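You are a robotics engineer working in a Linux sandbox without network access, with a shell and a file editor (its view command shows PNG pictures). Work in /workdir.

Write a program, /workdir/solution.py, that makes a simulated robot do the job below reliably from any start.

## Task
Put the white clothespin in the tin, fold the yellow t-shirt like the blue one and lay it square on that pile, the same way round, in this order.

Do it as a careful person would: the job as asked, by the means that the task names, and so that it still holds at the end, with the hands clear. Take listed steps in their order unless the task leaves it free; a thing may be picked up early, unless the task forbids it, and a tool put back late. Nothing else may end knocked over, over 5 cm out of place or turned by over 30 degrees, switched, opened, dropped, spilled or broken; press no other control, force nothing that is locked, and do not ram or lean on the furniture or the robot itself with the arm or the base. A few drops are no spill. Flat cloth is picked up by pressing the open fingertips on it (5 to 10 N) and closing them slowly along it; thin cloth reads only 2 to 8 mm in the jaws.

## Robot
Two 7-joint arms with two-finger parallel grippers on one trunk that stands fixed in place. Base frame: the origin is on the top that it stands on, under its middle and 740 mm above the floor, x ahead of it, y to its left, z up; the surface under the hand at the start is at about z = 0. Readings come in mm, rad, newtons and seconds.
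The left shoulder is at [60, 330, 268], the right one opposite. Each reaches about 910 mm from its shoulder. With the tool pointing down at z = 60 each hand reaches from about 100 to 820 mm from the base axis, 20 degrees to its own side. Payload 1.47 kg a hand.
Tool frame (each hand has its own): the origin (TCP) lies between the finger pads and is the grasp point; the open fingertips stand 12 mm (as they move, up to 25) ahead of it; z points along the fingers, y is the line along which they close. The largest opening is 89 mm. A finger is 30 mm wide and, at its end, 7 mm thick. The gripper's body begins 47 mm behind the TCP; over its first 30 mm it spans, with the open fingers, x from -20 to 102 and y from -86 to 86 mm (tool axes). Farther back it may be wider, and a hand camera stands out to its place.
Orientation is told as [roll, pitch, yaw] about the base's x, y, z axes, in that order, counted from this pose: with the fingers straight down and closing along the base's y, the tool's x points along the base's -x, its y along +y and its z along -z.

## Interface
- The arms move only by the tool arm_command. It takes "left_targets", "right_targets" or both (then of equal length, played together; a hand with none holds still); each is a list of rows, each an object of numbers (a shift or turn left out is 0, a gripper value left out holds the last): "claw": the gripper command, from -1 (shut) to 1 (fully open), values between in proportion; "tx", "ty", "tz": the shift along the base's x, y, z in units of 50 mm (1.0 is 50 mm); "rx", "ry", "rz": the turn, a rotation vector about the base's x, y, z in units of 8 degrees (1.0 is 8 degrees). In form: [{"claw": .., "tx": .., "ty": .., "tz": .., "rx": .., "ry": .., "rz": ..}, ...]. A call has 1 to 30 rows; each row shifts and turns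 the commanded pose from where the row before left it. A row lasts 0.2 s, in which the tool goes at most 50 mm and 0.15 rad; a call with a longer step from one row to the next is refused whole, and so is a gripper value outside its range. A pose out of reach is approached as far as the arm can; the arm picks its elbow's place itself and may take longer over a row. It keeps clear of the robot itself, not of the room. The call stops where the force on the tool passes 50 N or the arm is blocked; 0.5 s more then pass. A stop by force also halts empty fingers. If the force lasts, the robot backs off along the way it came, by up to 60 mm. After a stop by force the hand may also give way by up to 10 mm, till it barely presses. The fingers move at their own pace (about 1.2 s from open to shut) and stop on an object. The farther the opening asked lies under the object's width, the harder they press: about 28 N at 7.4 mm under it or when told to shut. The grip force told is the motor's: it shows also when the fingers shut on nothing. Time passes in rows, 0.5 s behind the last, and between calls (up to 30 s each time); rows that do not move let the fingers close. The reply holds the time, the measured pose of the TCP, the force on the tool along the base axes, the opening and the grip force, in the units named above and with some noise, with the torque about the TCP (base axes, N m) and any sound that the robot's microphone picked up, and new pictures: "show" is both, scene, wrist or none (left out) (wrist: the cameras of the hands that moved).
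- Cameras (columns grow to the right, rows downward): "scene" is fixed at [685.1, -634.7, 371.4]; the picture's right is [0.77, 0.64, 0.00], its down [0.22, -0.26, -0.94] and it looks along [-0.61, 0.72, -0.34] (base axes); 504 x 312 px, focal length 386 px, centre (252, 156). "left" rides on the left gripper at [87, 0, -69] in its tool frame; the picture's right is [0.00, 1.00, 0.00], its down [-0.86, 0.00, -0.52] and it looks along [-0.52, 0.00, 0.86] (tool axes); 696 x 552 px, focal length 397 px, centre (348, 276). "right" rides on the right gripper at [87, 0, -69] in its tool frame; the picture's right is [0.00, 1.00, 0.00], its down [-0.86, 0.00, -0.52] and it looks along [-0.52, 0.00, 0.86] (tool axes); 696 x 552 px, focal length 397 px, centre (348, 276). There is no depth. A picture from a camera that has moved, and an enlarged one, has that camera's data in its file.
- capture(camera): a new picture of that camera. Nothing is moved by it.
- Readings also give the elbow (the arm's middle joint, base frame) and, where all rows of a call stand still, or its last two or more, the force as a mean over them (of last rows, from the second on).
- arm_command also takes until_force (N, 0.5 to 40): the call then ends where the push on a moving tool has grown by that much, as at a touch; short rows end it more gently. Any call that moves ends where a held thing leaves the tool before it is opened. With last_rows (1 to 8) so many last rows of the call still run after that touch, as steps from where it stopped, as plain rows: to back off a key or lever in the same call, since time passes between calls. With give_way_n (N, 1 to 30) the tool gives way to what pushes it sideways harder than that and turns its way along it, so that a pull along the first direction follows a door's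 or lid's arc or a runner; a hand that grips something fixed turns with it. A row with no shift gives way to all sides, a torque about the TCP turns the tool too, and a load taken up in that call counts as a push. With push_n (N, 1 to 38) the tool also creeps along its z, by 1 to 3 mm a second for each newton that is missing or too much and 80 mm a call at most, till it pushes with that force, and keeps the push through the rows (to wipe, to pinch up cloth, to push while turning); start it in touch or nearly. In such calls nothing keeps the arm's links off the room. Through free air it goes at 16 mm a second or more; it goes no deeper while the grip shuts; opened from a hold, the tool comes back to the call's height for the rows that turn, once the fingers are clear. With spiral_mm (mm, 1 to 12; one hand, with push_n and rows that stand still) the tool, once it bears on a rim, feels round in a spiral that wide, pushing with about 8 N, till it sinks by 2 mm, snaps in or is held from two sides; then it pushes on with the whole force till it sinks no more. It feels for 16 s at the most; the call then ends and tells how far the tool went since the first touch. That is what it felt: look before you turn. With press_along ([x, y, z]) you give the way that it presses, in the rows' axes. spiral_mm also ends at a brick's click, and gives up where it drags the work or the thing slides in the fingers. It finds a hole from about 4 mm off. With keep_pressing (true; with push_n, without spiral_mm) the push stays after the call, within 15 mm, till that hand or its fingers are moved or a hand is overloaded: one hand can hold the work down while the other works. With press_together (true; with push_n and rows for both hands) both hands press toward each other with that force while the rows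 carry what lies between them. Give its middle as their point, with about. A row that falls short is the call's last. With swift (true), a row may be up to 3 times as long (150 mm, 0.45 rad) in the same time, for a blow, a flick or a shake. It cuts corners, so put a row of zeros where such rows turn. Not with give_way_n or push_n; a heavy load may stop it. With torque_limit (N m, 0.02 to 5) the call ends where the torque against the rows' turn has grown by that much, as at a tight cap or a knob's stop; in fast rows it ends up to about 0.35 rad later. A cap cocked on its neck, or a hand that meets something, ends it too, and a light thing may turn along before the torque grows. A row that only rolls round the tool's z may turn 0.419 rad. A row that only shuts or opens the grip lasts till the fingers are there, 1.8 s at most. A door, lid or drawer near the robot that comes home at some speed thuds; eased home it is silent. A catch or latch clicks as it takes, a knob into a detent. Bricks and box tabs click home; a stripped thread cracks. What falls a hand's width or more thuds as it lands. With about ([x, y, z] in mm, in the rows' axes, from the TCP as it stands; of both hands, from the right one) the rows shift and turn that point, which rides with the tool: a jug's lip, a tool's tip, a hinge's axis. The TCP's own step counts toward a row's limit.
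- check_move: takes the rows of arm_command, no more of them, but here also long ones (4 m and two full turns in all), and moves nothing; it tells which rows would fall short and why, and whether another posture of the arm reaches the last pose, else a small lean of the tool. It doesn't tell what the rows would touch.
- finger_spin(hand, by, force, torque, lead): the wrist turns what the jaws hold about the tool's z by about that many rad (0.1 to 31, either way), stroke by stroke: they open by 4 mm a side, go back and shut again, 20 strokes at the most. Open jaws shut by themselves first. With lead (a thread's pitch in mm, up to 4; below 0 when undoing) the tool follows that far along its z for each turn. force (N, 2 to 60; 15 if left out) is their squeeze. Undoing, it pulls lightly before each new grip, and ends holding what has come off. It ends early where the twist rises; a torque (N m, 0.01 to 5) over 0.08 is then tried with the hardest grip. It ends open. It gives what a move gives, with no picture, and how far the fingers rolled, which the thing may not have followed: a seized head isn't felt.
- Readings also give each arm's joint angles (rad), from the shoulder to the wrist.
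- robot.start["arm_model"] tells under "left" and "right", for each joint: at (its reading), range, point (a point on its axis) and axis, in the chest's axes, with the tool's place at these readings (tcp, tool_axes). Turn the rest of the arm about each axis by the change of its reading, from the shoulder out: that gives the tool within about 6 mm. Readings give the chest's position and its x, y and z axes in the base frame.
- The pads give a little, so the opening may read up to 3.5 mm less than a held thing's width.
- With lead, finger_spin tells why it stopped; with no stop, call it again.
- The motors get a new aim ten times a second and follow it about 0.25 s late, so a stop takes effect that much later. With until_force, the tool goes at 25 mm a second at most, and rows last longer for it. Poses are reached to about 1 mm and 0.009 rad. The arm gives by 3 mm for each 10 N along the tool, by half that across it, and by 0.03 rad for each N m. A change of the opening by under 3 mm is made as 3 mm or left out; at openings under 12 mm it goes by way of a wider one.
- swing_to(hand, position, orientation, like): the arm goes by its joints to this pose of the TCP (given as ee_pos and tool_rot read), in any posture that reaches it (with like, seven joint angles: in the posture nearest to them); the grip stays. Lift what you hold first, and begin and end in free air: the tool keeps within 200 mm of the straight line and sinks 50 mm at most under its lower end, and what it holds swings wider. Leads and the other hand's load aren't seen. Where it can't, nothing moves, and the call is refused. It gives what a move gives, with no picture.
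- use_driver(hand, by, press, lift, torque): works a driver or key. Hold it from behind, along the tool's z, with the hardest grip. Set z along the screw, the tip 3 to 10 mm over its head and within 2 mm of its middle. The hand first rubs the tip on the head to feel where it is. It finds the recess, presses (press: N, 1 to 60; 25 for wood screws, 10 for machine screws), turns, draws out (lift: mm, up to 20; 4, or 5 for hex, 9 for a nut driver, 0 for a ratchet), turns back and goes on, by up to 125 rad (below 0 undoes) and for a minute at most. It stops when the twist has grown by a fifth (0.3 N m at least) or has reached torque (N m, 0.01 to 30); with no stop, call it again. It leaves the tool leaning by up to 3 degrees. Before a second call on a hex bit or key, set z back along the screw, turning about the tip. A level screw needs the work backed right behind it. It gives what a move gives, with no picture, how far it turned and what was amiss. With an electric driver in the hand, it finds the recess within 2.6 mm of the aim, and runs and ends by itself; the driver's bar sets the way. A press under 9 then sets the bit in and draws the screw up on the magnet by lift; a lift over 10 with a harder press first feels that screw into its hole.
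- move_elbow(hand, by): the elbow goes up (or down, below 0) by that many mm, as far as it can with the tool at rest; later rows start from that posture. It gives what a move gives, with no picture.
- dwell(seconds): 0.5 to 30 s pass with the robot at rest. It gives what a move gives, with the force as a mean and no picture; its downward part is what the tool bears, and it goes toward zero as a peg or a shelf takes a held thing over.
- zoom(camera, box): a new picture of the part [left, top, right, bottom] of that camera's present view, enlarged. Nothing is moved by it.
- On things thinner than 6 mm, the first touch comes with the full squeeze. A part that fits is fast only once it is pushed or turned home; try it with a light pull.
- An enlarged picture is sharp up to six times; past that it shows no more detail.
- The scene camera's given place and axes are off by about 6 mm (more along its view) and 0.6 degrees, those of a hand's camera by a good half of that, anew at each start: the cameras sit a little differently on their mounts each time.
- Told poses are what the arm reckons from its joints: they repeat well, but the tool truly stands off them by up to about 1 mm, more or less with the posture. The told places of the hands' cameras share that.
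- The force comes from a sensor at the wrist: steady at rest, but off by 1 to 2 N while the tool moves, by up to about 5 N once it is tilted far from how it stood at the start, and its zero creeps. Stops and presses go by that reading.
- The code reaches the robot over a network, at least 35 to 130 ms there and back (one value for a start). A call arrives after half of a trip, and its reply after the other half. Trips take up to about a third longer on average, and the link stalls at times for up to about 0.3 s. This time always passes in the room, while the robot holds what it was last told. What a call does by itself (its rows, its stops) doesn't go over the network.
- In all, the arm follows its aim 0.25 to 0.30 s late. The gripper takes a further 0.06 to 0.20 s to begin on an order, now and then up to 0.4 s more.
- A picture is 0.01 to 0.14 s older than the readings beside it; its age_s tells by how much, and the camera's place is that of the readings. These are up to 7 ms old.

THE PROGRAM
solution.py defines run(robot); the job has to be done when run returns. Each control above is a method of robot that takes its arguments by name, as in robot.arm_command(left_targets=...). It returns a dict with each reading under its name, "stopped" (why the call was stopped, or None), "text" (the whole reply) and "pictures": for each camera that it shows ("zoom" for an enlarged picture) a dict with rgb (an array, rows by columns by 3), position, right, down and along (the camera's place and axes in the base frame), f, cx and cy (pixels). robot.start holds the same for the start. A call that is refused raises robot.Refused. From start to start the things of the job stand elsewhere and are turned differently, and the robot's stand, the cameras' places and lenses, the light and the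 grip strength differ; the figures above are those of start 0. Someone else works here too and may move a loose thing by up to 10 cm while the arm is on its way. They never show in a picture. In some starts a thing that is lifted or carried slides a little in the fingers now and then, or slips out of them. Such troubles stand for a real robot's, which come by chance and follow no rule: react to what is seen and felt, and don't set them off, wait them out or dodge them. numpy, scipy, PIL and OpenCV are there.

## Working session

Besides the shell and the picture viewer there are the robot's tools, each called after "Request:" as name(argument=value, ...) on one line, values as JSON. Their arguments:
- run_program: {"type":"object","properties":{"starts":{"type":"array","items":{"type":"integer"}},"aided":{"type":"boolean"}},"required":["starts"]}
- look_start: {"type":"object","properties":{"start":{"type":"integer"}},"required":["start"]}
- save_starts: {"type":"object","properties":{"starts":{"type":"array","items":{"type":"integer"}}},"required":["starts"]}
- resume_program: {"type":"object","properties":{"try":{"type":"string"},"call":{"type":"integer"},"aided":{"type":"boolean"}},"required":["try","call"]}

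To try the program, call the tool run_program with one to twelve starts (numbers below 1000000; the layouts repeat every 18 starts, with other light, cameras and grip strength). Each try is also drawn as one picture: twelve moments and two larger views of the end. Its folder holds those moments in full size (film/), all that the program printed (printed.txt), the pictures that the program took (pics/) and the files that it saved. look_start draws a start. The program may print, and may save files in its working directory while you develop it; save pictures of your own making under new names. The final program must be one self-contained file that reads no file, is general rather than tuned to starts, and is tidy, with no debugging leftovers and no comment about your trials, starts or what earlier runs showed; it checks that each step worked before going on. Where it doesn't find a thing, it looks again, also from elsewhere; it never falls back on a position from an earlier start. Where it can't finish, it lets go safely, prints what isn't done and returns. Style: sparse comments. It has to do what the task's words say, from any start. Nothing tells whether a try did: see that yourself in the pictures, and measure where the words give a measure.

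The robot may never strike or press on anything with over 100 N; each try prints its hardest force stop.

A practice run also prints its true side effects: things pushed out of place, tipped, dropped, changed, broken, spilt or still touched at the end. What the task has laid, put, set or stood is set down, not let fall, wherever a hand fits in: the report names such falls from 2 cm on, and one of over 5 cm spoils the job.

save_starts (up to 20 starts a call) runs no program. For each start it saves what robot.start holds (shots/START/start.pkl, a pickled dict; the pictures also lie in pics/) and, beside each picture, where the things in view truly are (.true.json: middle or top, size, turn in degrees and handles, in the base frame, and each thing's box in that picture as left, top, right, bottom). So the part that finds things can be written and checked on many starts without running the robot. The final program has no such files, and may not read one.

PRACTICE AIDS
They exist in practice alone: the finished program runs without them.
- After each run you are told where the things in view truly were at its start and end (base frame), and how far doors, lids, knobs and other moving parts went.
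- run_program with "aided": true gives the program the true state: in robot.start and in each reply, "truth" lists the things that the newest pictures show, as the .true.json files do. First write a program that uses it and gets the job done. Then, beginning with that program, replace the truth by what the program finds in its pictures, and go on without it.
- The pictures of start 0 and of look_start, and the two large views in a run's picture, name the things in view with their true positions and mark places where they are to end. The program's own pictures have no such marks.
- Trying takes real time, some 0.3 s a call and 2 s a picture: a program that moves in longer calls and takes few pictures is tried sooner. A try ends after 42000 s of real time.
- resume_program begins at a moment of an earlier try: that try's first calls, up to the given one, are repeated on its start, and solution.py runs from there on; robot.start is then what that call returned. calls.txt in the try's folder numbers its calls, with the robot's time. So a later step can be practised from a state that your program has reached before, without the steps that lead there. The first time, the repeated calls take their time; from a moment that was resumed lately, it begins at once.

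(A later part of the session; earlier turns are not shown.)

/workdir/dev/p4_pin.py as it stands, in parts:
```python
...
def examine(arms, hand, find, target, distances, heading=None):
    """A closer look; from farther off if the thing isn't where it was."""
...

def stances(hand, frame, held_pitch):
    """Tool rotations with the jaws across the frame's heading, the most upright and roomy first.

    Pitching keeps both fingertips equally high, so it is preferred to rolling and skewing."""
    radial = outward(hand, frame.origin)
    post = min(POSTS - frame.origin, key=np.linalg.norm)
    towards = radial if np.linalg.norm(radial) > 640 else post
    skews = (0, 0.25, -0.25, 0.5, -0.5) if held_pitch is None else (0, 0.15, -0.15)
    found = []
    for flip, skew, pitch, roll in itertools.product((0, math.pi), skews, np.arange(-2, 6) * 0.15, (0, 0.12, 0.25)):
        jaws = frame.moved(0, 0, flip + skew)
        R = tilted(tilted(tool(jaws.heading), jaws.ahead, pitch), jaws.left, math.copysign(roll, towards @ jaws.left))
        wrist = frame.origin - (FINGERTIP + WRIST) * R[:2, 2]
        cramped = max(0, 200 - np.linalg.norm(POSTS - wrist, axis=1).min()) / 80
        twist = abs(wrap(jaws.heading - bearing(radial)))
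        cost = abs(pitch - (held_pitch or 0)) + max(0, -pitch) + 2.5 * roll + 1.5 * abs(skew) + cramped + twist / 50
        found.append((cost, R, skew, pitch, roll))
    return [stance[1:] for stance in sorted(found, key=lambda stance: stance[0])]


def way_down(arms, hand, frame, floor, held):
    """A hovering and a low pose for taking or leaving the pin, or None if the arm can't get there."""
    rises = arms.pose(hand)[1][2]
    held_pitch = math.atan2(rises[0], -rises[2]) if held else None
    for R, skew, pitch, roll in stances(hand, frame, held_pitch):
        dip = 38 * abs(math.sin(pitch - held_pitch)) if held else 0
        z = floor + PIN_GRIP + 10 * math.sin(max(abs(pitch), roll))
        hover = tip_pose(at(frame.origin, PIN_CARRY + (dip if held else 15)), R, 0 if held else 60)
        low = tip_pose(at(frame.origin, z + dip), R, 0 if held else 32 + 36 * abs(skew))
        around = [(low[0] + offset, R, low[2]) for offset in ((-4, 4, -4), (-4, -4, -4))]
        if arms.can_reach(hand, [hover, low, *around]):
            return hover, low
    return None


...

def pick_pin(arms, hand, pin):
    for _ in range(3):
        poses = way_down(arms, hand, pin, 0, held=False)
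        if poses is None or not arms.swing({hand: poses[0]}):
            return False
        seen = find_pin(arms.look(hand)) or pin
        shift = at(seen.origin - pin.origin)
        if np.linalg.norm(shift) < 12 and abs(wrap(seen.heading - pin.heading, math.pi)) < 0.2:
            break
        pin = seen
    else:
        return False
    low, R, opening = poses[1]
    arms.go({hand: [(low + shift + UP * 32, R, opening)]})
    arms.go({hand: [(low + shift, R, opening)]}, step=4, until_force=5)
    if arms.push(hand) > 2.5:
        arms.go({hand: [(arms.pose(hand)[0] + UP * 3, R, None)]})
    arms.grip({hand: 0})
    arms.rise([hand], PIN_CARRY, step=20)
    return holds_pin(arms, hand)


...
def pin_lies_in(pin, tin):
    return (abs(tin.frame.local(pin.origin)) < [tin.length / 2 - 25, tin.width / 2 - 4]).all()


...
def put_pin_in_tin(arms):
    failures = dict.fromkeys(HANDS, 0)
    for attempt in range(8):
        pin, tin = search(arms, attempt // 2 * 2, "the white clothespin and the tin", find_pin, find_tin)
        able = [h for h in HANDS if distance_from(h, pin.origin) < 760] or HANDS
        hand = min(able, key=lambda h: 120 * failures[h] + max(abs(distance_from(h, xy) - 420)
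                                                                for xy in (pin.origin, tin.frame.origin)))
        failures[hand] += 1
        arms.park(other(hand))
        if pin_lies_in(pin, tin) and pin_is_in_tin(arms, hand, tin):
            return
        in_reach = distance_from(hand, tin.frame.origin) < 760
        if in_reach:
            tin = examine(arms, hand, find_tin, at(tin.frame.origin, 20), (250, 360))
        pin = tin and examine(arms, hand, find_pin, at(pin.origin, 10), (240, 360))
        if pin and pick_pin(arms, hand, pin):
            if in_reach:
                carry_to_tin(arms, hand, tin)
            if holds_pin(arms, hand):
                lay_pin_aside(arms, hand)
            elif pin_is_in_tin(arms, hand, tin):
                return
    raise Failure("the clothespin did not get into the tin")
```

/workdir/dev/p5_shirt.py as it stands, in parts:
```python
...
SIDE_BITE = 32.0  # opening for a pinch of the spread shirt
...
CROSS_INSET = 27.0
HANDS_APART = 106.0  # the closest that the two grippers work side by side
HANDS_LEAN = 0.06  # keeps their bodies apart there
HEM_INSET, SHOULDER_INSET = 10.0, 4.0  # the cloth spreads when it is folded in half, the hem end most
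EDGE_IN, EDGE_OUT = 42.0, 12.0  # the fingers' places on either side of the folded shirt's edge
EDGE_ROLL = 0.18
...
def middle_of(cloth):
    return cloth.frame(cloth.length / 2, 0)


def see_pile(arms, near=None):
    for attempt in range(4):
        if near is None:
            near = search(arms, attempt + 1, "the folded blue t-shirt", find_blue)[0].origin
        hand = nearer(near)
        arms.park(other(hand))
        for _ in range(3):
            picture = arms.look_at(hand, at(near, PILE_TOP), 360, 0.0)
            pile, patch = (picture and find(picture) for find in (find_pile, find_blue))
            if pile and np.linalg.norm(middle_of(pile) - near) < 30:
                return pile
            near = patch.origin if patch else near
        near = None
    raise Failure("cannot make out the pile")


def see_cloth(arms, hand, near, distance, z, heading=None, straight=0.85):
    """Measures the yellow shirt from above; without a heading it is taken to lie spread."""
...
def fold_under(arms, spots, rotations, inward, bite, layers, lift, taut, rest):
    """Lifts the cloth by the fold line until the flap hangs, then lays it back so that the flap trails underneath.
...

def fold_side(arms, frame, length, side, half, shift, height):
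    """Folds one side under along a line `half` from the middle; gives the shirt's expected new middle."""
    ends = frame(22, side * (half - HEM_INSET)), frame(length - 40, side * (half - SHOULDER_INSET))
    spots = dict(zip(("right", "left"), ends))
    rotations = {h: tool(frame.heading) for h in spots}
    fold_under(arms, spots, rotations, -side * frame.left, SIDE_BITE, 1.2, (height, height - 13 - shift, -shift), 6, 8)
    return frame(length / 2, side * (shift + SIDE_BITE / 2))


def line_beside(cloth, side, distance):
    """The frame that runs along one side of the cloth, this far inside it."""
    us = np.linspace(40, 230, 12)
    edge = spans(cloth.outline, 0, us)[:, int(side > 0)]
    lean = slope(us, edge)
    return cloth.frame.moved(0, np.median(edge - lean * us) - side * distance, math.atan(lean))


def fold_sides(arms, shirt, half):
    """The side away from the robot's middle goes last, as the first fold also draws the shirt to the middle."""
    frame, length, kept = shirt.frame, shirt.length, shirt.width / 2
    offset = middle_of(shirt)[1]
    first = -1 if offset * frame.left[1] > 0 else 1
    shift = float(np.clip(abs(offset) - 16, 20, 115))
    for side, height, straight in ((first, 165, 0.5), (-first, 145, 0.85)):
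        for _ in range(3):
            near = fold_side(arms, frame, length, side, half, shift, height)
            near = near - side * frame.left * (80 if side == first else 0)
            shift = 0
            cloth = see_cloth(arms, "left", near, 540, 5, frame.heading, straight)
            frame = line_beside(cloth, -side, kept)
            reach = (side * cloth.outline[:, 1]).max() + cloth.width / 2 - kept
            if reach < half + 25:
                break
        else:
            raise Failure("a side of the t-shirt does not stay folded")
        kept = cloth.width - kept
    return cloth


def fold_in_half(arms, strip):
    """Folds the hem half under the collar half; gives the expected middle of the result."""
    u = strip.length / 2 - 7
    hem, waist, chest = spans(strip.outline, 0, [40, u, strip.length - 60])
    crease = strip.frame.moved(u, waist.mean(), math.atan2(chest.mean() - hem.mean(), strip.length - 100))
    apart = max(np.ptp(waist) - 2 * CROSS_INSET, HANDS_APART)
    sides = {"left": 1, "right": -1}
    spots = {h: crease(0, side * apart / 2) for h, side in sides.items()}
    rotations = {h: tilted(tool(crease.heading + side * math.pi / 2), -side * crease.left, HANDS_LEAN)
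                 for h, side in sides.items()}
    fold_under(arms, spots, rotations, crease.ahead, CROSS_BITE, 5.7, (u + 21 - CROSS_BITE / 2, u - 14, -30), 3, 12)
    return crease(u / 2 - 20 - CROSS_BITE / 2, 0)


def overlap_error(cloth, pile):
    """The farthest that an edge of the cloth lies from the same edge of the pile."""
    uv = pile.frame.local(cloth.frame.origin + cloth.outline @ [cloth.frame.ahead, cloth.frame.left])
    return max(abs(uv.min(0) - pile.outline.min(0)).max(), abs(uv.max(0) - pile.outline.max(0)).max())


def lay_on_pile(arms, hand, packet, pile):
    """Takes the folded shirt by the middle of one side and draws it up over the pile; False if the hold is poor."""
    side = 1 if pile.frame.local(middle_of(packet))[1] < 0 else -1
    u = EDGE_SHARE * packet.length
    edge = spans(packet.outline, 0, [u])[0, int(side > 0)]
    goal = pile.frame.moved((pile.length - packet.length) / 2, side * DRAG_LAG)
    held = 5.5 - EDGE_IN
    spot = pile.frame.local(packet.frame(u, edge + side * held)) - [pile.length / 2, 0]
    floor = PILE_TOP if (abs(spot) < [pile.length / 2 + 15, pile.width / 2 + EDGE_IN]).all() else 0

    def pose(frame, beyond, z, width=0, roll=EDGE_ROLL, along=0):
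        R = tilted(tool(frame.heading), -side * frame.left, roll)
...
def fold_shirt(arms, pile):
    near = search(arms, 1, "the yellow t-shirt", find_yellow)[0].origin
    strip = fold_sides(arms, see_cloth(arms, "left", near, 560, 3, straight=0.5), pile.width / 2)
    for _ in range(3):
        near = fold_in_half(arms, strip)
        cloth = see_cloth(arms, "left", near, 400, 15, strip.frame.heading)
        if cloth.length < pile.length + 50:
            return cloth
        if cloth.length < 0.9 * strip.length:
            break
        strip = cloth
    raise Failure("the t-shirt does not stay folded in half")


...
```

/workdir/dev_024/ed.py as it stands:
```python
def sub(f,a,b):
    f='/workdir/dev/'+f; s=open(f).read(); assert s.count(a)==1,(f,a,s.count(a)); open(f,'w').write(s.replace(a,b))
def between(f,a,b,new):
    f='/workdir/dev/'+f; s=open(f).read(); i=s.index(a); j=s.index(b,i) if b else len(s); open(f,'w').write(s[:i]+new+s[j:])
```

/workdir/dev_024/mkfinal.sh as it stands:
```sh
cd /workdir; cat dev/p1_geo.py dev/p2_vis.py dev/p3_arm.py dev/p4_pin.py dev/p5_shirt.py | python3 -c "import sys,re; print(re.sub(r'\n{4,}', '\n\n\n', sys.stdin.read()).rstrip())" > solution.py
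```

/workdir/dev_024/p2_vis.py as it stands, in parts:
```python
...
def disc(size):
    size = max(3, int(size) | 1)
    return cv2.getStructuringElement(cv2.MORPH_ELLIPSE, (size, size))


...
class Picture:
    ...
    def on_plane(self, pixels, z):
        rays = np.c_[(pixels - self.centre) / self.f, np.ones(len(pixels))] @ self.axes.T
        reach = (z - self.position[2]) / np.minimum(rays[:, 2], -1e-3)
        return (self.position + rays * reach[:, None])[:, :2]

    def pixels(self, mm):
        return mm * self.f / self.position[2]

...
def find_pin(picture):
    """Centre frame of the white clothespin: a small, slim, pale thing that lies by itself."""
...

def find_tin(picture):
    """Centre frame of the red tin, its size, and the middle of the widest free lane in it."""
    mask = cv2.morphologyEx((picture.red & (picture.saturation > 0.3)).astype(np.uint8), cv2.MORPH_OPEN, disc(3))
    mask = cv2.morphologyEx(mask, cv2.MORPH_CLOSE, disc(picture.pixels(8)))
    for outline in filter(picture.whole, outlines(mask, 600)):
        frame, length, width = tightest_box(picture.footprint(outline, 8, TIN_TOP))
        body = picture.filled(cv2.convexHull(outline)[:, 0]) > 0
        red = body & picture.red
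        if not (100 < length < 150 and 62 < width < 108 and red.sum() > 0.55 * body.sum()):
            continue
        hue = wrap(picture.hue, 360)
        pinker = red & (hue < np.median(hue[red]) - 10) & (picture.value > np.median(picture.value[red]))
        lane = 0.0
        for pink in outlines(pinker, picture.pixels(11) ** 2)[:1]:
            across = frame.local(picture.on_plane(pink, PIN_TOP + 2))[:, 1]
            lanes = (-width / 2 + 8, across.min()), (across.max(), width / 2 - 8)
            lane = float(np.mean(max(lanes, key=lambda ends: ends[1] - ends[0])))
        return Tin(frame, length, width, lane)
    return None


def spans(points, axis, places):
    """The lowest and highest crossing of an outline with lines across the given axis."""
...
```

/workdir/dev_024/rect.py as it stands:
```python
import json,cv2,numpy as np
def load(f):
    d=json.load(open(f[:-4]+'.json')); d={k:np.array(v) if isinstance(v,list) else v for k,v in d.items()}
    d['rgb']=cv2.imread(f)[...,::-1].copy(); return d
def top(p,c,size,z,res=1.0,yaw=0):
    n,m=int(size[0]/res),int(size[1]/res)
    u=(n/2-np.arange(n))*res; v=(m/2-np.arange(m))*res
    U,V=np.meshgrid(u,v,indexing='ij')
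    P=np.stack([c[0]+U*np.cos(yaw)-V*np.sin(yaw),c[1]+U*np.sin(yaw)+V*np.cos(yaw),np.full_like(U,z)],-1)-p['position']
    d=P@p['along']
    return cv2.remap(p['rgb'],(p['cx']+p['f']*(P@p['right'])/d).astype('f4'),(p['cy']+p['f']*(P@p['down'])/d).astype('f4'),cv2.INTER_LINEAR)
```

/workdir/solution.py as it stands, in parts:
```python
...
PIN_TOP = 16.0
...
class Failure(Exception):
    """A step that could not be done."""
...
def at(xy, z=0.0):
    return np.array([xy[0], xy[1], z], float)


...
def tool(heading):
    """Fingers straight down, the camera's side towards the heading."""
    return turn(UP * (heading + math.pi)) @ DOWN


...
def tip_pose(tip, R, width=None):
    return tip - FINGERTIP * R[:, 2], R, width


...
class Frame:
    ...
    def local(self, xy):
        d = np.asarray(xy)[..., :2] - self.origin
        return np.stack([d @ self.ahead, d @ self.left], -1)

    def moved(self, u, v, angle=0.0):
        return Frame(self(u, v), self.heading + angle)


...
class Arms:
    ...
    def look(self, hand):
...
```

View /workdir/out/a.png

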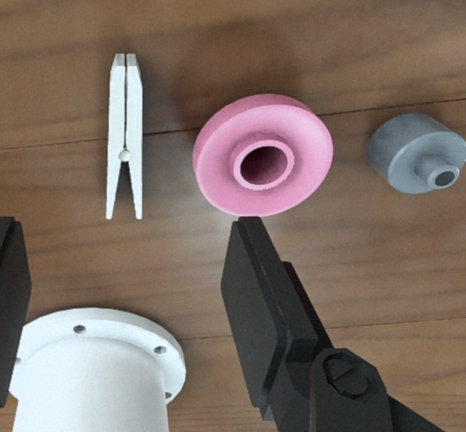

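```bash
cd /workdir; cp -r dev dev_026; python3 - <<'E'
import sys
sys.path.insert(0,'dev')
from ed import *
# ---- pin
sub('p2_vis.py',"def find_tin(picture):",'''def inspect_pin(picture):
    """The pin, and the direction of a thing that stands close beside it (zero if there is none)."""
    pin = find_pin(picture)
    if pin is None:
        return None
    bare = (picture.wood | picture.yellow).astype(np.uint8)
    things = cv2.morphologyEx(bare, cv2.MORPH_CLOSE, disc(picture.pixels(6))) == 0
    u, v = pin.local(picture.on_plane(np.argwhere(things)[:, ::-1], PIN_TOP)).T
    excess = np.sign(v[(abs(u) < 20) & (abs(v) > 20) & (abs(v) < 44)]).sum()
    return pin, pin.left * np.sign(excess) * (abs(excess) > picture.pixels(14) ** 2)


def find_tin(picture):''')
f='p4_pin.py'
sub(f,"def stances(hand, frame, held_pitch):","def stances(hand, frame, held_pitch, neighbour):")
sub(f,"    Pitching keeps both fingertips equally high, so it is preferred to rolling and skewing.\"\"\"",
"    Pitching keeps both fingertips equally high, so it is preferred to rolling and skewing,\n    but the hand leans away from a close neighbour.\"\"\"")
sub(f,"    towards = radial if np.linalg.norm(radial) > 640 else post\n",
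"    towards, lean = (neighbour, 0.12) if any(neighbour) else (radial if np.linalg.norm(radial) > 640 else post, 0)\n")
sub(f,"        cost = abs(pitch - (held_pitch or 0)) + max(0, -pitch) + 2.5 * roll + 1.5 * abs(skew) + cramped + twist / 50\n        found.append((cost, R, skew, pitch, roll))",
"        askew = abs(pitch - (held_pitch or 0)) + max(0, -pitch) + 2.5 * abs(roll - lean) + 1.5 * abs(skew)\n        found.append((askew + cramped + twist / 50, R, skew, pitch, roll))")
sub(f,"def way_down(arms, hand, frame, floor, held):","def way_down(arms, hand, frame, floor, held, neighbour=(0, 0)):")
sub(f,"in stances(hand, frame, held_pitch):","in stances(hand, frame, held_pitch, neighbour):")
sub(f,"        low = tip_pose(at(frame.origin, z + dip), R,","        low = tip_pose(at(frame.origin, z + dip) - 5 * at(neighbour), R,")
sub(f,"def pick_pin(arms, hand, pin):","def pick_pin(arms, hand, pin, neighbour):")
sub(f,"poses = way_down(arms, hand, pin, 0, held=False)","poses = way_down(arms, hand, pin, 0, held=False, neighbour=neighbour)")
sub(f,"        seen = find_pin(arms.look(hand)) or pin\n","        seen, beside = inspect_pin(arms.look(hand)) or (pin, neighbour)\n")
sub(f,"        pin = seen\n    else:","        pin, neighbour = seen, beside\n    else:")
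sub(f,"        pin = tin and examine(arms, hand, find_pin, at(pin.origin, 10), (240, 360))\n        if pin and pick_pin(arms, hand, pin):",
"        seen = tin and examine(arms, hand, inspect_pin, at(pin.origin, 10), (240, 360))\n        if seen and pick_pin(arms, hand, *seen):")
# ---- shirt
f='p5_shirt.py'
sub(f,"HANDS_APART = 106.0","HANDS_APART = 103.0")
sub(f,"HEM_INSET, SHOULDER_INSET = 10.0, 4.0  # the cloth spreads when it is folded in half, the hem end most\n",
"SIDE_INSETS = np.array([10.0, 6.0])  # at hem and shoulder, for the cloth spreads when it is folded in half\nFIRST_INSET = 3.0  # the side that is folded first spreads most\nHEM_LEAD = 0.04  # the angle by which the under half trails when the shirt is drawn onto the pile\n")
between(f,"def fold_side(","def line_beside(",'''def fold_side(arms, frame, us, vs, side, shift, height):
    """Folds one side under along the line through a place at the hem and one at the shoulder."""
    spots = {h: frame(u, side * v) for h, u, v in zip(("right", "left"), us, vs)}
    rotations = {h: tool(frame.heading) for h in spots}
    fold_under(arms, spots, rotations, -side * frame.left, SIDE_BITE, 1.2, (height, height - 13 - shift, -shift), 6, 8)


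''')
between(f,"def fold_sides(","def fold_in_half(",'''def fold_sides(arms, shirt, half):
    """The side away from the robot's middle goes last, as the first fold also draws the shirt to the middle."""
    frame, length, kept = shirt.frame, shirt.length, shirt.width / 2
    offset = middle_of(shirt)[1]
    first = -1 if offset * frame.left[1] > 0 else 1
    shift = float(np.clip(abs(offset) - 16, 20, 115))
    us, vs = (22, length - 40), half - SIDE_INSETS - FIRST_INSET
    for side, height, straight, flap in ((first, 165, 0.5, 80), (-first, 145, 0.85, 0)):
        for _ in range(3):
            fold_side(arms, frame, us, vs, side, shift, height)
            near = frame(length / 2, side * (shift + SIDE_BITE / 2 - flap))
            shift = 0
            cloth = see_cloth(arms, "left", near, 540, 5, frame.heading, straight)
            frame = line_beside(cloth, -side, kept)
            reach = (side * cloth.outline[:, 1]).max() + cloth.width / 2 - kept
            if reach < half + 25:
                break
        else:
            raise Failure("a side of the t-shirt does not stay folded")
        # The next side makes up for most of what this one came out too wide or narrow.
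        edge = side * spans(outline_in(frame, cloth), 0, (40, length - 80))[:, int(side > 0)]
        vs = half - SIDE_INSETS - np.clip(0.7 * (edge - vs), -5, 5)
        kept = cloth.width - kept
    return cloth


''')
sub(f,"def see_pile(",'''def outline_in(frame, cloth):
    return frame.local(cloth.frame.origin + cloth.outline @ [cloth.frame.ahead, cloth.frame.left])


def side_towards(cloth, other_cloth):
    return 1 if other_cloth.frame.local(middle_of(cloth))[1] < 0 else -1


def see_pile(''')
sub(f,"    uv = pile.frame.local(cloth.frame.origin + cloth.outline @ [cloth.frame.ahead, cloth.frame.left])\n","    uv = outline_in(pile.frame, cloth)\n")
sub(f,"    side = 1 if pile.frame.local(middle_of(packet))[1] < 0 else -1\n","    side = side_towards(packet, pile)\n")
sub(f,"def fold_in_half(arms, strip):","def fold_in_half(arms, strip, pile):")
sub(f,"    crease = strip.frame.moved(u, waist.mean(), math.atan2(chest.mean() - hem.mean(), strip.length - 100))\n",
"    lean = math.atan2(chest.mean() - hem.mean(), strip.length - 100)\n    crease = strip.frame.moved(u, waist.mean(), lean + side_towards(strip, pile) * HEM_LEAD / 2)\n")
sub(f,"near = fold_in_half(arms, strip)","near = fold_in_half(arms, strip, pile)")
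E
sh dev/mkfinal.sh; awk 'length>120' solution.py; python3 dev/mock.py 0; python3 dev/mock.py 5; python3 - <<'E'
for f in ('p1_geo','p2_vis','p3_arm','p4_pin','p5_shirt'): exec(open(f'dev/{f}.py').read())
import sys,glob,collections; sys.path.insert(0,'dev')
from rect import load
res=collections.defaultdict(list)
for d in sorted(glob.glob('runs/02[0356]_*')):
    n=int(d.split('start')[1].split('_')[0])
    for f in sorted(glob.glob(d+'/pics/*.png'))[5:10]:
        p=Picture(load(f))
        if p.position[2]>300: continue
        r=inspect_pin(p)
        if r and (t:=find_tin(p)) and pin_lies_in(r[0],t): continue
        if r: res[n%18].append('.' if not any(r[1]) else '%s%s(%.0f)'%(n,r[1].round(1).tolist(),p.position[2]))
for k in sorted(res): print(k,''.join(res[k]))
E
```

```text
t 149 stage 4 pin [ 0. -8.] packet [0. 1.] 0.1
t 160 stage 4 pin [ 0. -8.] packet [-0.  1.] -0.1
0 ......
1 ....
2 ....
3 ......
4 ....
5 ....
6 ....
7 ........
8 ....
9 ......
10 ....
11 ....
12 102[-0.1, -1.0](243)102[-0.1, -1.0](164)210[-0.1, -1.0](237)210[-0.1, -1.0](147)987654[-0.1, -1.0](243)987654[-0.1, -1.0](165)
13 ......
14 ......
15 ......
16 ........
17 ......
```

Request:
run_program(starts=[216,218,220,222,223,225,228,229,230,231,233,246])

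```text
start 216: the program ran to its end; ended at 195 s after 113 calls; force stops 0; side effects: none; picture: runs/027_start216/film.png
truly, at the start (base frame, mm): white clothespin middle [358.0, -301.0, 8.0], turned 19.0 degrees; tin top [224.0, 244.0, 4.0], turned -75.0 degrees; yellow t-shirt middle [416.0, -39.0, 2.0], its own corners (two of the hem, then the upper outer ends) [[166.0, 98.0, 2.0], [206.0, -233.0, 2.0], [561.0, -276.0, 3.0], [499.0, 225.0, 3.0]], the middle of its top edge [617.0, -15.0, 2.0], 100% lying open; pink clothespin middle [246.0, 260.0, 12.0], turned -72.0 degrees; red tin middle [224.0, 244.0, 18.0], turned -75.0 degrees; spout cup middle [235.0, -378.0, 14.0], turned -90.0 degrees; drinking disc middle [375.0, -443.0, 11.0], turned -90.0 degrees; folded blue t-shirt middle [467.0, 365.0, 31.0], turned -95.0 degrees; folded green t-shirt middle [465.0, 364.0, 10.0], turned -98.0 degrees; pump cover middle [220.0, -452.0, 15.0], turned -90.0 degrees
truly, at the end (base frame, mm): white clothespin middle [216.0, 241.0, 12.0], turned 106.0 degrees; tin top [224.0, 244.0, 4.0], turned -75.0 degrees; yellow t-shirt middle [461.0, 367.0, 54.0], its own corners (two of the hem, then the upper outer ends) [[557.0, 382.0, 50.0], [561.0, 321.0, 50.0], [499.0, 360.0, 52.0], [506.0, 421.0, 61.0]], the middle of its top edge [568.0, 364.0, 44.0], 27% lying open; folded blue t-shirt middle [467.0, 365.0, 31.0], turned -95.0 degrees; drinking disc middle [375.0, -443.0, 11.0], turned -90.0 degrees; spout cup middle [235.0, -378.0, 14.0], turned -90.0 degrees; folded green t-shirt middle [465.0, 364.0, 10.0], turned -98.0 degrees; pump cover middle [220.0, -452.0, 15.0], turned -90.0 degrees; pink clothespin middle [247.0, 261.0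, 12.0], turned -70.0 degrees; pump motor middle [225.0, -515.0, 11.0], turned -90.0 degrees; red tin middle [224.0, 244.0, 18.0], turned -75.0 degrees; fountain bowl middle [310.0, -650.0, 30.0], turned -90.0 degrees

start 218: the program ran to its end; ended at 210 s after 110 calls; force stops 0; side effects: none; picture: runs/027_start218/film.png
truly, at the start (base frame, mm): white clothespin middle [119.0, 121.0, 8.0], turned -5.0 degrees; tin top [117.0, 619.0, 4.0], turned -117.0 degrees; yellow t-shirt middle [416.0, 261.0, 2.0], its own corners (two of the hem, then the upper outer ends) [[166.0, 398.0, 2.0], [207.0, 67.0, 2.0], [561.0, 24.0, 3.0], [500.0, 525.0, 3.0]], the middle of its top edge [618.0, 285.0, 2.0], 100% lying open; folded blue t-shirt middle [455.0, 662.0, 31.0], turned -82.0 degrees; folded green t-shirt middle [455.0, 671.0, 10.0], turned -84.0 degrees; drinking disc middle [375.0, -143.0, 11.0], turned -90.0 degrees; spout cup middle [235.0, -78.0, 14.0], turned -90.0 degrees; red tin middle [117.0, 619.0, 18.0], turned -117.0 degrees; pump cover middle [220.0, -152.0, 15.0], turned -90.0 degrees
truly, at the end (base frame, mm): white clothespin middle [109.0, 623.0, 12.0], turned -116.0 degrees; tin top [117.0, 619.0, 4.0], turned -117.0 degrees; yellow t-shirt middle [442.0, 662.0, 54.0], its own corners (two of the hem, then the upper outer ends) [[539.0, 696.0, 54.0], [543.0, 657.0, 53.0], [478.0, 728.0, 53.0], [485.0, 656.0, 56.0]], the middle of its top edge [550.0, 687.0, 47.0], 27% lying open; fountain bowl middle [310.0, -350.0, 30.0], turned -90.0 degrees; filter holder middle [375.0, -560.0, 11.0], turned -65.0 degrees; foam sleeve middle [225.0, -563.0, 13.0], turned -90.0 degrees; pump motor middle [225.0, -215.0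, 11.0], turned -90.0 degrees; drinking disc middle [375.0, -143.0, 11.0], turned -90.0 degrees; folded blue t-shirt middle [455.0, 662.0, 31.0], turned -82.0 degrees; pump cover middle [220.0, -152.0, 15.0], turned -90.0 degrees; charcoal cartridge middle [225.0, -642.0, 8.0], turned -90.0 degrees; folded green t-shirt middle [455.0, 671.0, 10.0], turned -84.0 degrees; pink clothespin middle [144.0, 616.0, 12.0], turned -114.0 degrees

start 220: the program ran to its end; ended at 199 s after 117 calls; force stops 0; side effects: none; picture: runs/027_start220/film.png
truly, at the start (base frame, mm): white clothespin middle [226.0, -291.0, 8.0], turned 0.0 degrees; tin top [223.0, 279.0, 4.0], turned -112.0 degrees; yellow t-shirt middle [416.0, -39.0, 2.0], its own corners (two of the hem, then the upper outer ends) [[166.0, 98.0, 2.0], [206.0, -233.0, 2.0], [561.0, -276.0, 3.0], [499.0, 225.0, 3.0]], the middle of its top edge [617.0, -15.0, 2.0], 100% lying open; drinking disc middle [375.0, -443.0, 11.0], turned -90.0 degrees; folded blue t-shirt middle [480.0, 376.0, 31.0], turned -85.0 degrees; spout cup middle [235.0, -378.0, 14.0], turned -90.0 degrees; pink clothespin middle [250.0, 278.0, 12.0], turned -109.0 degrees; folded green t-shirt middle [480.0, 382.0, 10.0], turned -87.0 degrees; red tin middle [223.0, 279.0, 18.0], turned -112.0 degrees; pump cover middle [220.0, -452.0, 15.0], turned -90.0 degrees; pump motor middle [225.0, -515.0, 11.0], turned -90.0 degrees
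truly, at the end (base frame, mm): white clothespin middle [216.0, 282.0, 12.0], turned 70.0 degrees; tin top [223.0, 279.0, 4.0], turned -112.0 degrees; yellow t-shirt middle [472.0, 378.0, 54.0], its own corners (two of the hem, then the upper outer ends) [[566.0, 403.0, 55.0], [577.0, 362.0, 46.0], [507.0, 358.0, 55.0], [509.0, 396.0, 59.0]], the middle of its top edge [580.0, 391.0, 46.0], 26% lying open; folded blue t-shirt middle [480.0, 376.0, 31.0], turned -85.0 degrees; drinking disc middle [375.0, -443.0, 11.0], turned -90.0 degrees; spout cup middle [235.0, -378.0, 14.0], turned -90.0 degrees; folded green t-shirt middle [480.0, 382.0, 10.0], turned -87.0 degrees; pump cover middle [220.0, -452.0, 15.0], turned -90.0 degrees; pink clothespin middle [250.0, 278.0, 12.0], turned -109.0 degrees; pump motor middle [225.0, -515.0, 11.0], turned -90.0 degrees; red tin middle [223.0, 279.0, 18.0], turned -112.0 degrees; fountain bowl middle [310.0, -650.0, 30.0], turned -90.0 degrees

start 222: the program ran to its end; ended at 94 s after 59 calls; force stops 0; side effects: none; picture: runs/027_start222/film.png
truly, at the start (base frame, mm): white clothespin middle [116.0, -228.0, 8.0], turned 18.0 degrees; yellow t-shirt middle [416.0, -39.0, 2.0], its own corners (two of the hem, then the upper outer ends) [[166.0, 98.0, 2.0], [206.0, -233.0, 2.0], [561.0, -276.0, 3.0], [499.0, 225.0, 3.0]], the middle of its top edge [617.0, -15.0, 2.0], 100% lying open; folded blue t-shirt middle [474.0, 380.0, 31.0], turned -88.0 degrees; folded green t-shirt middle [473.0, 384.0, 10.0], turned -91.0 degrees; red tin middle [234.0, 327.0, 18.0], turned -57.0 degrees; spout cup middle [235.0, -378.0, 14.0], turned -90.0 degrees
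truly, at the end (base frame, mm): white clothespin middle [226.0, 324.0, 12.0], turned -57.0 degrees; tin top [234.0, 327.0, 4.0], turned -57.0 degrees; yellow t-shirt middle [416.0, -39.0, 2.0], its own corners (two of the hem, then the upper outer ends) [[166.0, 98.0, 2.0], [206.0, -233.0, 2.0], [561.0, -276.0, 3.0], [499.0, 225.0, 3.0]], the middle of its top edge [617.0, -15.0, 2.0], 100% lying open; folded blue t-shirt middle [474.0, 380.0, 31.0], turned -88.0 degrees; drinking disc middle [375.0, -443.0, 11.0], turned -90.0 degrees; spout cup middle [235.0, -378.0, 14.0], turned -90.0 degrees; pink clothespin middle [250.0, 350.0, 12.0], turned -54.0 degrees; folded green t-shirt middle [473.0, 384.0, 10.0], turned -91.0 degrees; pump cover middle [220.0, -452.0, 15.0], turned -90.0 degrees; red tin middle [234.0, 327.0, 18.0], turned -57.0 degrees; pump motor middle [225.0, -515.0, 11.0], turned -90.0 degrees; fountain bowl middle [310.0, -650.0, 30.0], turned -90.0 degrees
Not done: fold the t-shirt, lay it square on the pile (cannot reach the t-shirt).

start 223: the program ran to its end; ended at 206 s after 124 calls; force stops 0; side effects: none; picture: runs/027_start223/film.png
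truly, at the start (base frame, mm): white clothespin middle [323.0, -314.0, 8.0], turned 24.0 degrees; yellow t-shirt middle [366.0, -89.0, 2.0], its own corners (two of the hem, then the upper outer ends) [[116.0, 48.0, 2.0], [156.0, -283.0, 2.0], [511.0, -326.0, 3.0], [449.0, 175.0, 3.0]], the middle of its top edge [567.0, -65.0, 2.0], 100% lying open; drinking disc middle [325.0, -493.0, 11.0], turned -90.0 degrees; spout cup middle [185.0, -428.0, 14.0], turned -90.0 degrees; pump cover middle [170.0, -502.0, 15.0], turned -90.0 degrees; folded blue t-shirt middle [407.0, 299.0, 31.0], turned -75.0 degrees; folded green t-shirt middle [405.0, 308.0, 10.0], turned -78.0 degrees
truly, at the end (base frame, mm): white clothespin middle [55.0, 162.0, 12.0], turned 109.0 degrees; tin top [62.0, 167.0, 4.0], turned -71.0 degrees; yellow t-shirt middle [404.0, 298.0, 53.0], its own corners (two of the hem, then the upper outer ends) [[481.0, 364.0, 46.0], [507.0, 302.0, 54.0], [460.0, 289.0, 56.0], [452.0, 326.0, 63.0]], the middle of its top edge [502.0, 329.0, 43.0], 27% lying open; folded blue t-shirt middle [407.0, 299.0, 31.0], turned -75.0 degrees; folded green t-shirt middle [405.0, 308.0, 10.0], turned -78.0 degrees; drinking disc middle [325.0, -493.0, 11.0], turned -90.0 degrees; spout cup middle [185.0, -428.0, 14.0], turned -90.0 degrees; pump cover middle [170.0, -502.0, 15.0], turned -90.0 degrees; pump motor middle [175.0, -565.0, 11.0], turned -90.0 degrees; fountain bowl middle [260.0, -700.0, 30.0], turned -90.0 degrees

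start 225: the program ran to its end; ended at 197 s after 111 calls; force stops 0; side effects: none; picture: runs/027_start225/film.png
truly, at the start (base frame, mm): white clothespin middle [333.0, -267.0, 8.0], turned -17.0 degrees; tin top [316.0, 323.0, 4.0], turned -84.0 degrees; yellow t-shirt middle [416.0, -39.0, 2.0], its own corners (two of the hem, then the upper outer ends) [[166.0, 98.0, 2.0], [206.0, -233.0, 2.0], [561.0, -276.0, 3.0], [499.0, 225.0, 3.0]], the middle of its top edge [617.0, -15.0, 2.0], 100% lying open; red tin middle [316.0, 323.0, 18.0], turned -84.0 degrees; pink clothespin middle [341.0, 335.0, 12.0], turned -81.0 degrees; spout cup middle [235.0, -378.0, 14.0], turned -90.0 degrees; folded blue t-shirt middle [522.0, 342.0, 31.0], turned -75.0 degrees; folded green t-shirt middle [520.0, 352.0, 10.0], turned -78.0 degrees; drinking disc middle [375.0, -443.0, 11.0], turned -90.0 degrees
truly, at the end (base frame, mm): white clothespin middle [307.0, 319.0, 12.0], turned -84.0 degrees; tin top [316.0, 323.0, 4.0], turned -84.0 degrees; yellow t-shirt middle [517.0, 346.0, 54.0], its own corners (two of the hem, then the upper outer ends) [[596.0, 393.0, 47.0], [611.0, 336.0, 51.0], [565.0, 336.0, 54.0], [558.0, 373.0, 57.0]], the middle of its top edge [624.0, 375.0, 43.0], 27% lying open; pink clothespin middle [341.0, 335.0, 12.0], turned -81.0 degrees; drinking disc middle [375.0, -443.0, 11.0], turned -90.0 degrees; red tin middle [316.0, 323.0, 18.0], turned -84.0 degrees; spout cup middle [235.0, -378.0, 14.0], turned -90.0 degrees; pump cover middle [220.0, -452.0, 15.0], turned -90.0 degrees; folded blue t-shirt middle [522.0, 342.0, 31.0], turned -75.0 degrees; pump motor middle [225.0, -515.0, 11.0], turned -90.0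 degrees; folded green t-shirt middle [520.0, 352.0, 10.0], turned -78.0 degrees; fountain bowl middle [310.0, -650.0, 30.0], turned -90.0 degrees

start 228: the program ran to its end; ended at 189 s after 114 calls; force stops 0; side effects: none; picture: runs/027_start228/film.png
truly, at the start (base frame, mm): white clothespin middle [241.0, -373.0, 8.0], turned 173.0 degrees; tin top [278.0, 208.0, 4.0], turned -66.0 degrees; yellow t-shirt middle [416.0, -89.0, 2.0], its own corners (two of the hem, then the upper outer ends) [[166.0, 48.0, 2.0], [206.0, -283.0, 2.0], [561.0, -326.0, 3.0], [499.0, 175.0, 3.0]], the middle of its top edge [617.0, -65.0, 2.0], 100% lying open; spout cup middle [235.0, -428.0, 14.0], turned -90.0 degrees; drinking disc middle [375.0, -493.0, 11.0], turned -90.0 degrees; red tin middle [278.0, 208.0, 18.0], turned -66.0 degrees; pink clothespin middle [298.0, 228.0, 12.0], turned -63.0 degrees; pump cover middle [220.0, -502.0, 15.0], turned -90.0 degrees; folded blue t-shirt middle [509.0, 299.0, 31.0], turned -82.0 degrees; folded green t-shirt middle [509.0, 307.0, 10.0], turned -84.0 degrees
truly, at the end (base frame, mm): white clothespin middle [271.0, 203.0, 12.0], turned -67.0 degrees; tin top [278.0, 208.0, 4.0], turned -66.0 degrees; yellow t-shirt middle [502.0, 300.0, 54.0], its own corners (two of the hem, then the upper outer ends) [[591.0, 343.0, 47.0], [607.0, 292.0, 56.0], [542.0, 277.0, 54.0], [542.0, 318.0, 61.0]], the middle of its top edge [609.0, 313.0, 45.0], 26% lying open; spout cup middle [235.0, -428.0, 14.0], turned -90.0 degrees; drinking disc middle [375.0, -493.0, 11.0], turned -90.0 degrees; folded blue t-shirt middle [509.0, 299.0, 31.0], turned -82.0 degrees; pump cover middle [220.0, -502.0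, 15.0], turned -90.0 degrees; pink clothespin middle [298.0, 228.0, 12.0], turned -63.0 degrees; folded green t-shirt middle [509.0, 307.0, 10.0], turned -84.0 degrees; red tin middle [278.0, 208.0, 18.0], turned -66.0 degrees; pump motor middle [225.0, -565.0, 11.0], turned -90.0 degrees; fountain bowl middle [310.0, -700.0, 30.0], turned -90.0 degrees

start 229: the program ran to its end; ended at 201 s after 123 calls; force stops 0; side effects: none; picture: runs/027_start229/film.png
truly, at the start (base frame, mm): white clothespin middle [127.0, -146.0, 8.0], turned -7.0 degrees; tin top [223.0, 310.0, 4.0], turned -86.0 degrees; yellow t-shirt middle [416.0, 61.0, 2.0], its own corners (two of the hem, then the upper outer ends) [[166.0, 198.0, 2.0], [207.0, -133.0, 2.0], [561.0, -176.0, 3.0], [499.0, 325.0, 3.0]], the middle of its top edge [617.0, 85.0, 2.0], 100% lying open; pink clothespin middle [248.0, 322.0, 12.0], turned -83.0 degrees; red tin middle [223.0, 310.0, 18.0], turned -86.0 degrees; spout cup middle [235.0, -278.0, 14.0], turned -90.0 degrees; folded blue t-shirt middle [498.0, 461.0, 31.0], turned -79.0 degrees; drinking disc middle [375.0, -343.0, 11.0], turned -90.0 degrees; folded green t-shirt middle [498.0, 470.0, 10.0], turned -82.0 degrees; pump cover middle [220.0, -352.0, 15.0], turned -90.0 degrees
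truly, at the end (base frame, mm): white clothespin middle [215.0, 309.0, 12.0], turned -86.0 degrees; tin top [223.0, 310.0, 4.0], turned -86.0 degrees; yellow t-shirt middle [487.0, 464.0, 53.0], its own corners (two of the hem, then the upper outer ends) [[570.0, 511.0, 49.0], [582.0, 475.0, 52.0], [527.0, 466.0, 59.0], [521.0, 494.0, 57.0]], the middle of its top edge [598.0, 481.0, 46.0], 27% lying open; drinking disc middle [375.0, -343.0, 11.0], turned -90.0 degrees; folded blue t-shirt middle [498.0, 461.0, 31.0], turned -79.0 degrees; pink clothespin middle [248.0, 322.0, 12.0], turned -83.0 degrees; pump motor middle [225.0, -415.0, 11.0], turned -90.0 degrees; pump cover middle [220.0, -352.0, 15.0], turned -90.0 degrees; fountain bowl middle [310.0, -550.0, 30.0], turned -90.0 degrees; red tin middle [223.0, 310.0, 18.0], turned -86.0 degrees; spout cup middle [235.0, -278.0, 14.0], turned -90.0 degrees; fountain leaflet middle [604.0, -600.0, 133.0], turned -90.0 degrees

start 230: the program ran to its end; ended at 203 s after 124 calls; force stops 0; side effects: none; picture: runs/027_start230/film.png
truly, at the start (base frame, mm): white clothespin middle [65.0, -178.0, 8.0], turned -2.0 degrees; tin top [244.0, 398.0, 4.0], turned -117.0 degrees; yellow t-shirt middle [366.0, 11.0, 2.0], its own corners (two of the hem, then the upper outer ends) [[116.0, 148.0, 2.0], [156.0, -183.0, 2.0], [511.0, -226.0, 3.0], [449.0, 275.0, 3.0]], the middle of its top edge [567.0, 35.0, 2.0], 100% lying open; folded blue t-shirt middle [488.0, 399.0, 31.0], turned -93.0 degrees; pink clothespin middle [272.0, 395.0, 12.0], turned -114.0 degrees; folded green t-shirt middle [487.0, 399.0, 10.0], turned -95.0 degrees; red tin middle [244.0, 398.0, 18.0],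 turned -117.0 degrees; spout cup middle [185.0, -328.0, 14.0], turned -90.0 degrees; drinking disc middle [325.0, -393.0, 11.0], turned -90.0 degrees
truly, at the end (base frame, mm): white clothespin middle [235.0, 402.0, 12.0], turned 63.0 degrees; tin top [244.0, 398.0, 4.0], turned -117.0 degrees; yellow t-shirt middle [475.0, 397.0, 54.0], its own corners (two of the hem, then the upper outer ends) [[573.0, 449.0, 46.0], [569.0, 372.0, 48.0], [510.0, 374.0, 57.0], [504.0, 402.0, 60.0]], the middle of its top edge [588.0, 398.0, 43.0], 27% lying open; drinking disc middle [325.0, -393.0, 11.0], turned -90.0 degrees; pink clothespin middle [272.0, 395.0, 12.0], turned -114.0 degrees; folded blue t-shirt middle [488.0, 399.0, 31.0], turned -93.0 degrees; red tin middle [244.0, 398.0, 18.0], turned -117.0 degrees; folded green t-shirt middle [487.0, 399.0, 10.0], turned -95.0 degrees; spout cup middle [185.0, -328.0, 14.0], turned -90.0 degrees; pump cover middle [170.0, -402.0, 15.0], turned -90.0 degrees; pump motor middle [175.0, -465.0, 11.0], turned -90.0 degrees; fountain bowl middle [260.0, -600.0, 30.0], turned -90.0 degrees; fountain leaflet middle [553.0, -650.0, 133.0], turned -90.0 degrees

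start 231: the program ran to its end; ended at 203 s after 107 calls; force stops 0; side effects: none; picture: runs/027_start231/film.png
truly, at the start (base frame, mm): white clothespin middle [235.0, -2.0, 8.0], turned -25.0 degrees; tin top [174.0, 594.0, 4.0], turned -95.0 degrees; yellow t-shirt middle [416.0, 261.0, 2.0], its own corners (two of the hem, then the upper outer ends) [[166.0, 398.0, 2.0], [207.0, 67.0, 2.0], [561.0, 24.0, 3.0], [500.0, 525.0, 3.0]], the middle of its top edge [618.0, 285.0, 2.0], 100% lying open; folded blue t-shirt middle [463.0, 655.0, 31.0], turned -99.0 degrees; folded green t-shirt middle [461.0, 653.0, 10.0], turned -102.0 degrees; spout cup middle [235.0, -78.0, 14.0], turned -90.0 degrees; drinking disc middle [375.0, -143.0, 11.0], turned -90.0 degrees; red tin middle [174.0, 594.0, 18.0], turned -95.0 degrees; pump cover middle [220.0, -152.0, 15.0], turned -90.0 degrees; pump motor middle [225.0, -215.0, 11.0], turned -90.0 degrees
truly, at the end (base frame, mm): white clothespin middle [165.0, 596.0, 12.0], turned 86.0 degrees; tin top [174.0, 594.0, 4.0], turned -95.0 degrees; yellow t-shirt middle [452.0, 652.0, 54.0], its own corners (two of the hem, then the upper outer ends) [[557.0, 684.0, 48.0], [542.0, 610.0, 48.0], [491.0, 627.0, 59.0], [488.0, 650.0, 61.0]], the middle of its top edge [558.0, 636.0, 43.0], 27% lying open; fountain bowl middle [310.0, -350.0, 30.0], turned -90.0 degrees; filter holder middle [375.0, -560.0, 11.0], turned -65.0 degrees; foam sleeve middle [225.0, -563.0, 13.0], turned -90.0 degrees; pump motor middle [225.0, -215.0, 11.0], turned -90.0 degrees; pink clothespin middle [201.0, 602.0, 12.0], turned -92.0 degrees; folded blue t-shirt middle [463.0, 656.0, 31.0], turned -99.0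 degrees; drinking disc middle [375.0, -143.0, 11.0], turned -90.0 degrees; red tin middle [174.0, 594.0, 18.0], turned -95.0 degrees; pump cover middle [220.0, -152.0, 15.0], turned -90.0 degrees; charcoal cartridge middle [225.0, -642.0, 8.0], turned -90.0 degrees

start 233: the program ran to its end; ended at 202 s after 110 calls; force stops 0; side effects: none; picture: runs/027_start233/film.png
truly, at the start (base frame, mm): white clothespin middle [160.0, 77.0, 8.0], turned -104.0 degrees; tin top [179.0, 563.0, 4.0], turned -86.0 degrees; yellow t-shirt middle [416.0, 261.0, 2.0], its own corners (two of the hem, then the upper outer ends) [[166.0, 398.0, 2.0], [207.0, 67.0, 2.0], [561.0, 24.0, 3.0], [500.0, 525.0, 3.0]], the middle of its top edge [618.0, 285.0, 2.0], 100% lying open; drinking disc middle [375.0, -143.0, 11.0], turned -90.0 degrees; folded blue t-shirt middle [494.0, 657.0, 31.0], turned -94.0 degrees; spout cup middle [235.0, -78.0, 14.0], turned -90.0 degrees; folded green t-shirt middle [492.0, 657.0, 10.0], turned -96.0 degrees; red tin middle [179.0, 563.0, 18.0], turned -86.0 degrees; pump cover middle [220.0, -152.0, 15.0], turned -90.0 degrees
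truly, at the end (base frame, mm): white clothespin middle [171.0, 563.0, 12.0], turned 95.0 degrees; tin top [179.0, 563.0, 4.0], turned -86.0 degrees; yellow t-shirt middle [484.0, 664.0, 54.0], its own corners (two of the hem, then the upper outer ends) [[581.0, 681.0, 50.0], [579.0, 653.0, 51.0], [533.0, 720.0, 52.0], [537.0, 654.0, 55.0]], the middle of its top edge [592.0, 654.0, 44.0], 26% lying open; fountain bowl middle [310.0, -350.0, 30.0], turned -90.0 degrees; filter holder middle [375.0, -560.0, 11.0], turned -65.0 degrees; foam sleeve middle [225.0, -563.0, 13.0], turned -90.0 degrees; pump motor middle [225.0, -215.0, 11.0], turned -90.0 degrees; pink clothespin middle [204.0, 575.0, 12.0], turned -83.0 degrees; red tin middle [179.0, 563.0, 18.0], turned -86.0 degrees; drinking disc middle [375.0, -143.0, 11.0], turned -90.0 degrees; pump cover middle [220.0, -152.0, 15.0], turned -90.0 degrees; folded blue t-shirt middle [494.0, 657.0, 31.0], turned -94.0 degrees; charcoal cartridge middle [225.0, -642.0, 8.0], turned -90.0 degrees

start 246: the program ran to its end; ended at 206 s after 118 calls; force stops 0; side effects: none; picture: runs/027_start246/film.png
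truly, at the start (base frame, mm): white clothespin middle [241.0, -373.0, 8.0], turned 173.0 degrees; yellow t-shirt middle [416.0, -89.0, 2.0], its own corners (two of the hem, then the upper outer ends) [[166.0, 48.0, 2.0], [206.0, -283.0, 2.0], [561.0, -326.0, 3.0], [499.0, 175.0, 3.0]], the middle of its top edge [617.0, -65.0, 2.0], 100% lying open; fountain bowl middle [310.0, -700.0, 30.0], turned -90.0 degrees; pump motor middle [225.0, -565.0, 11.0], turned -90.0 degrees; folded blue t-shirt middle [509.0, 299.0, 31.0], turned -82.0 degrees; red tin middle [278.0, 208.0, 18.0], turned -66.0 degrees; pink clothespin middle [298.0, 228.0, 12.0], turned -63.0 degrees; folded green t-shirt middle [509.0, 307.0, 10.0], turned -84.0 degrees; foam sleeve middle [225.0, -913.0, 13.0], turned -90.0 degrees; pump cover middle [220.0, -502.0, 15.0], turned -90.0 degrees; charcoal cartridge middle [225.0, -992.0, 8.0], turned -90.0 degrees; spout cup middle [235.0, -428.0, 14.0], turned -90.0 degrees; filter holder middle [375.0, -910.0, 11.0], turned -65.0 degrees; drinking disc middle [375.0, -493.0, 11.0], turned -90.0 degrees
truly, at the end (base frame, mm): white clothespin middle [270.0, 204.0, 12.0], turned -67.0 degrees; tin top [278.0, 208.0, 4.0], turned -66.0 degrees; yellow t-shirt middle [502.0, 301.0, 54.0], its own corners (two of the hem, then the upper outer ends) [[581.0, 347.0, 47.0], [596.0, 304.0, 53.0], [564.0, 283.0, 52.0], [552.0, 347.0, 63.0]], the middle of its top edge [613.0, 316.0, 44.0], 27% lying open; spout cup middle [235.0, -428.0, 14.0], turned -90.0 degrees; drinking disc middle [375.0, -493.0, 11.0], turned -90.0 degrees; folded blue t-shirt middle [509.0, 299.0, 31.0], turned -82.0 degrees; pump cover middle [220.0, -502.0, 15.0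], turned -90.0 degrees; pink clothespin middle [298.0, 228.0, 12.0], turned -63.0 degrees; folded green t-shirt middle [509.0, 307.0, 10.0], turned -84.0 degrees; red tin middle [278.0, 208.0, 18.0], turned -66.0 degrees; pump motor middle [225.0, -565.0, 11.0], turned -90.0 degrees; fountain bowl middle [310.0, -700.0, 30.0], turned -90.0 degrees
```

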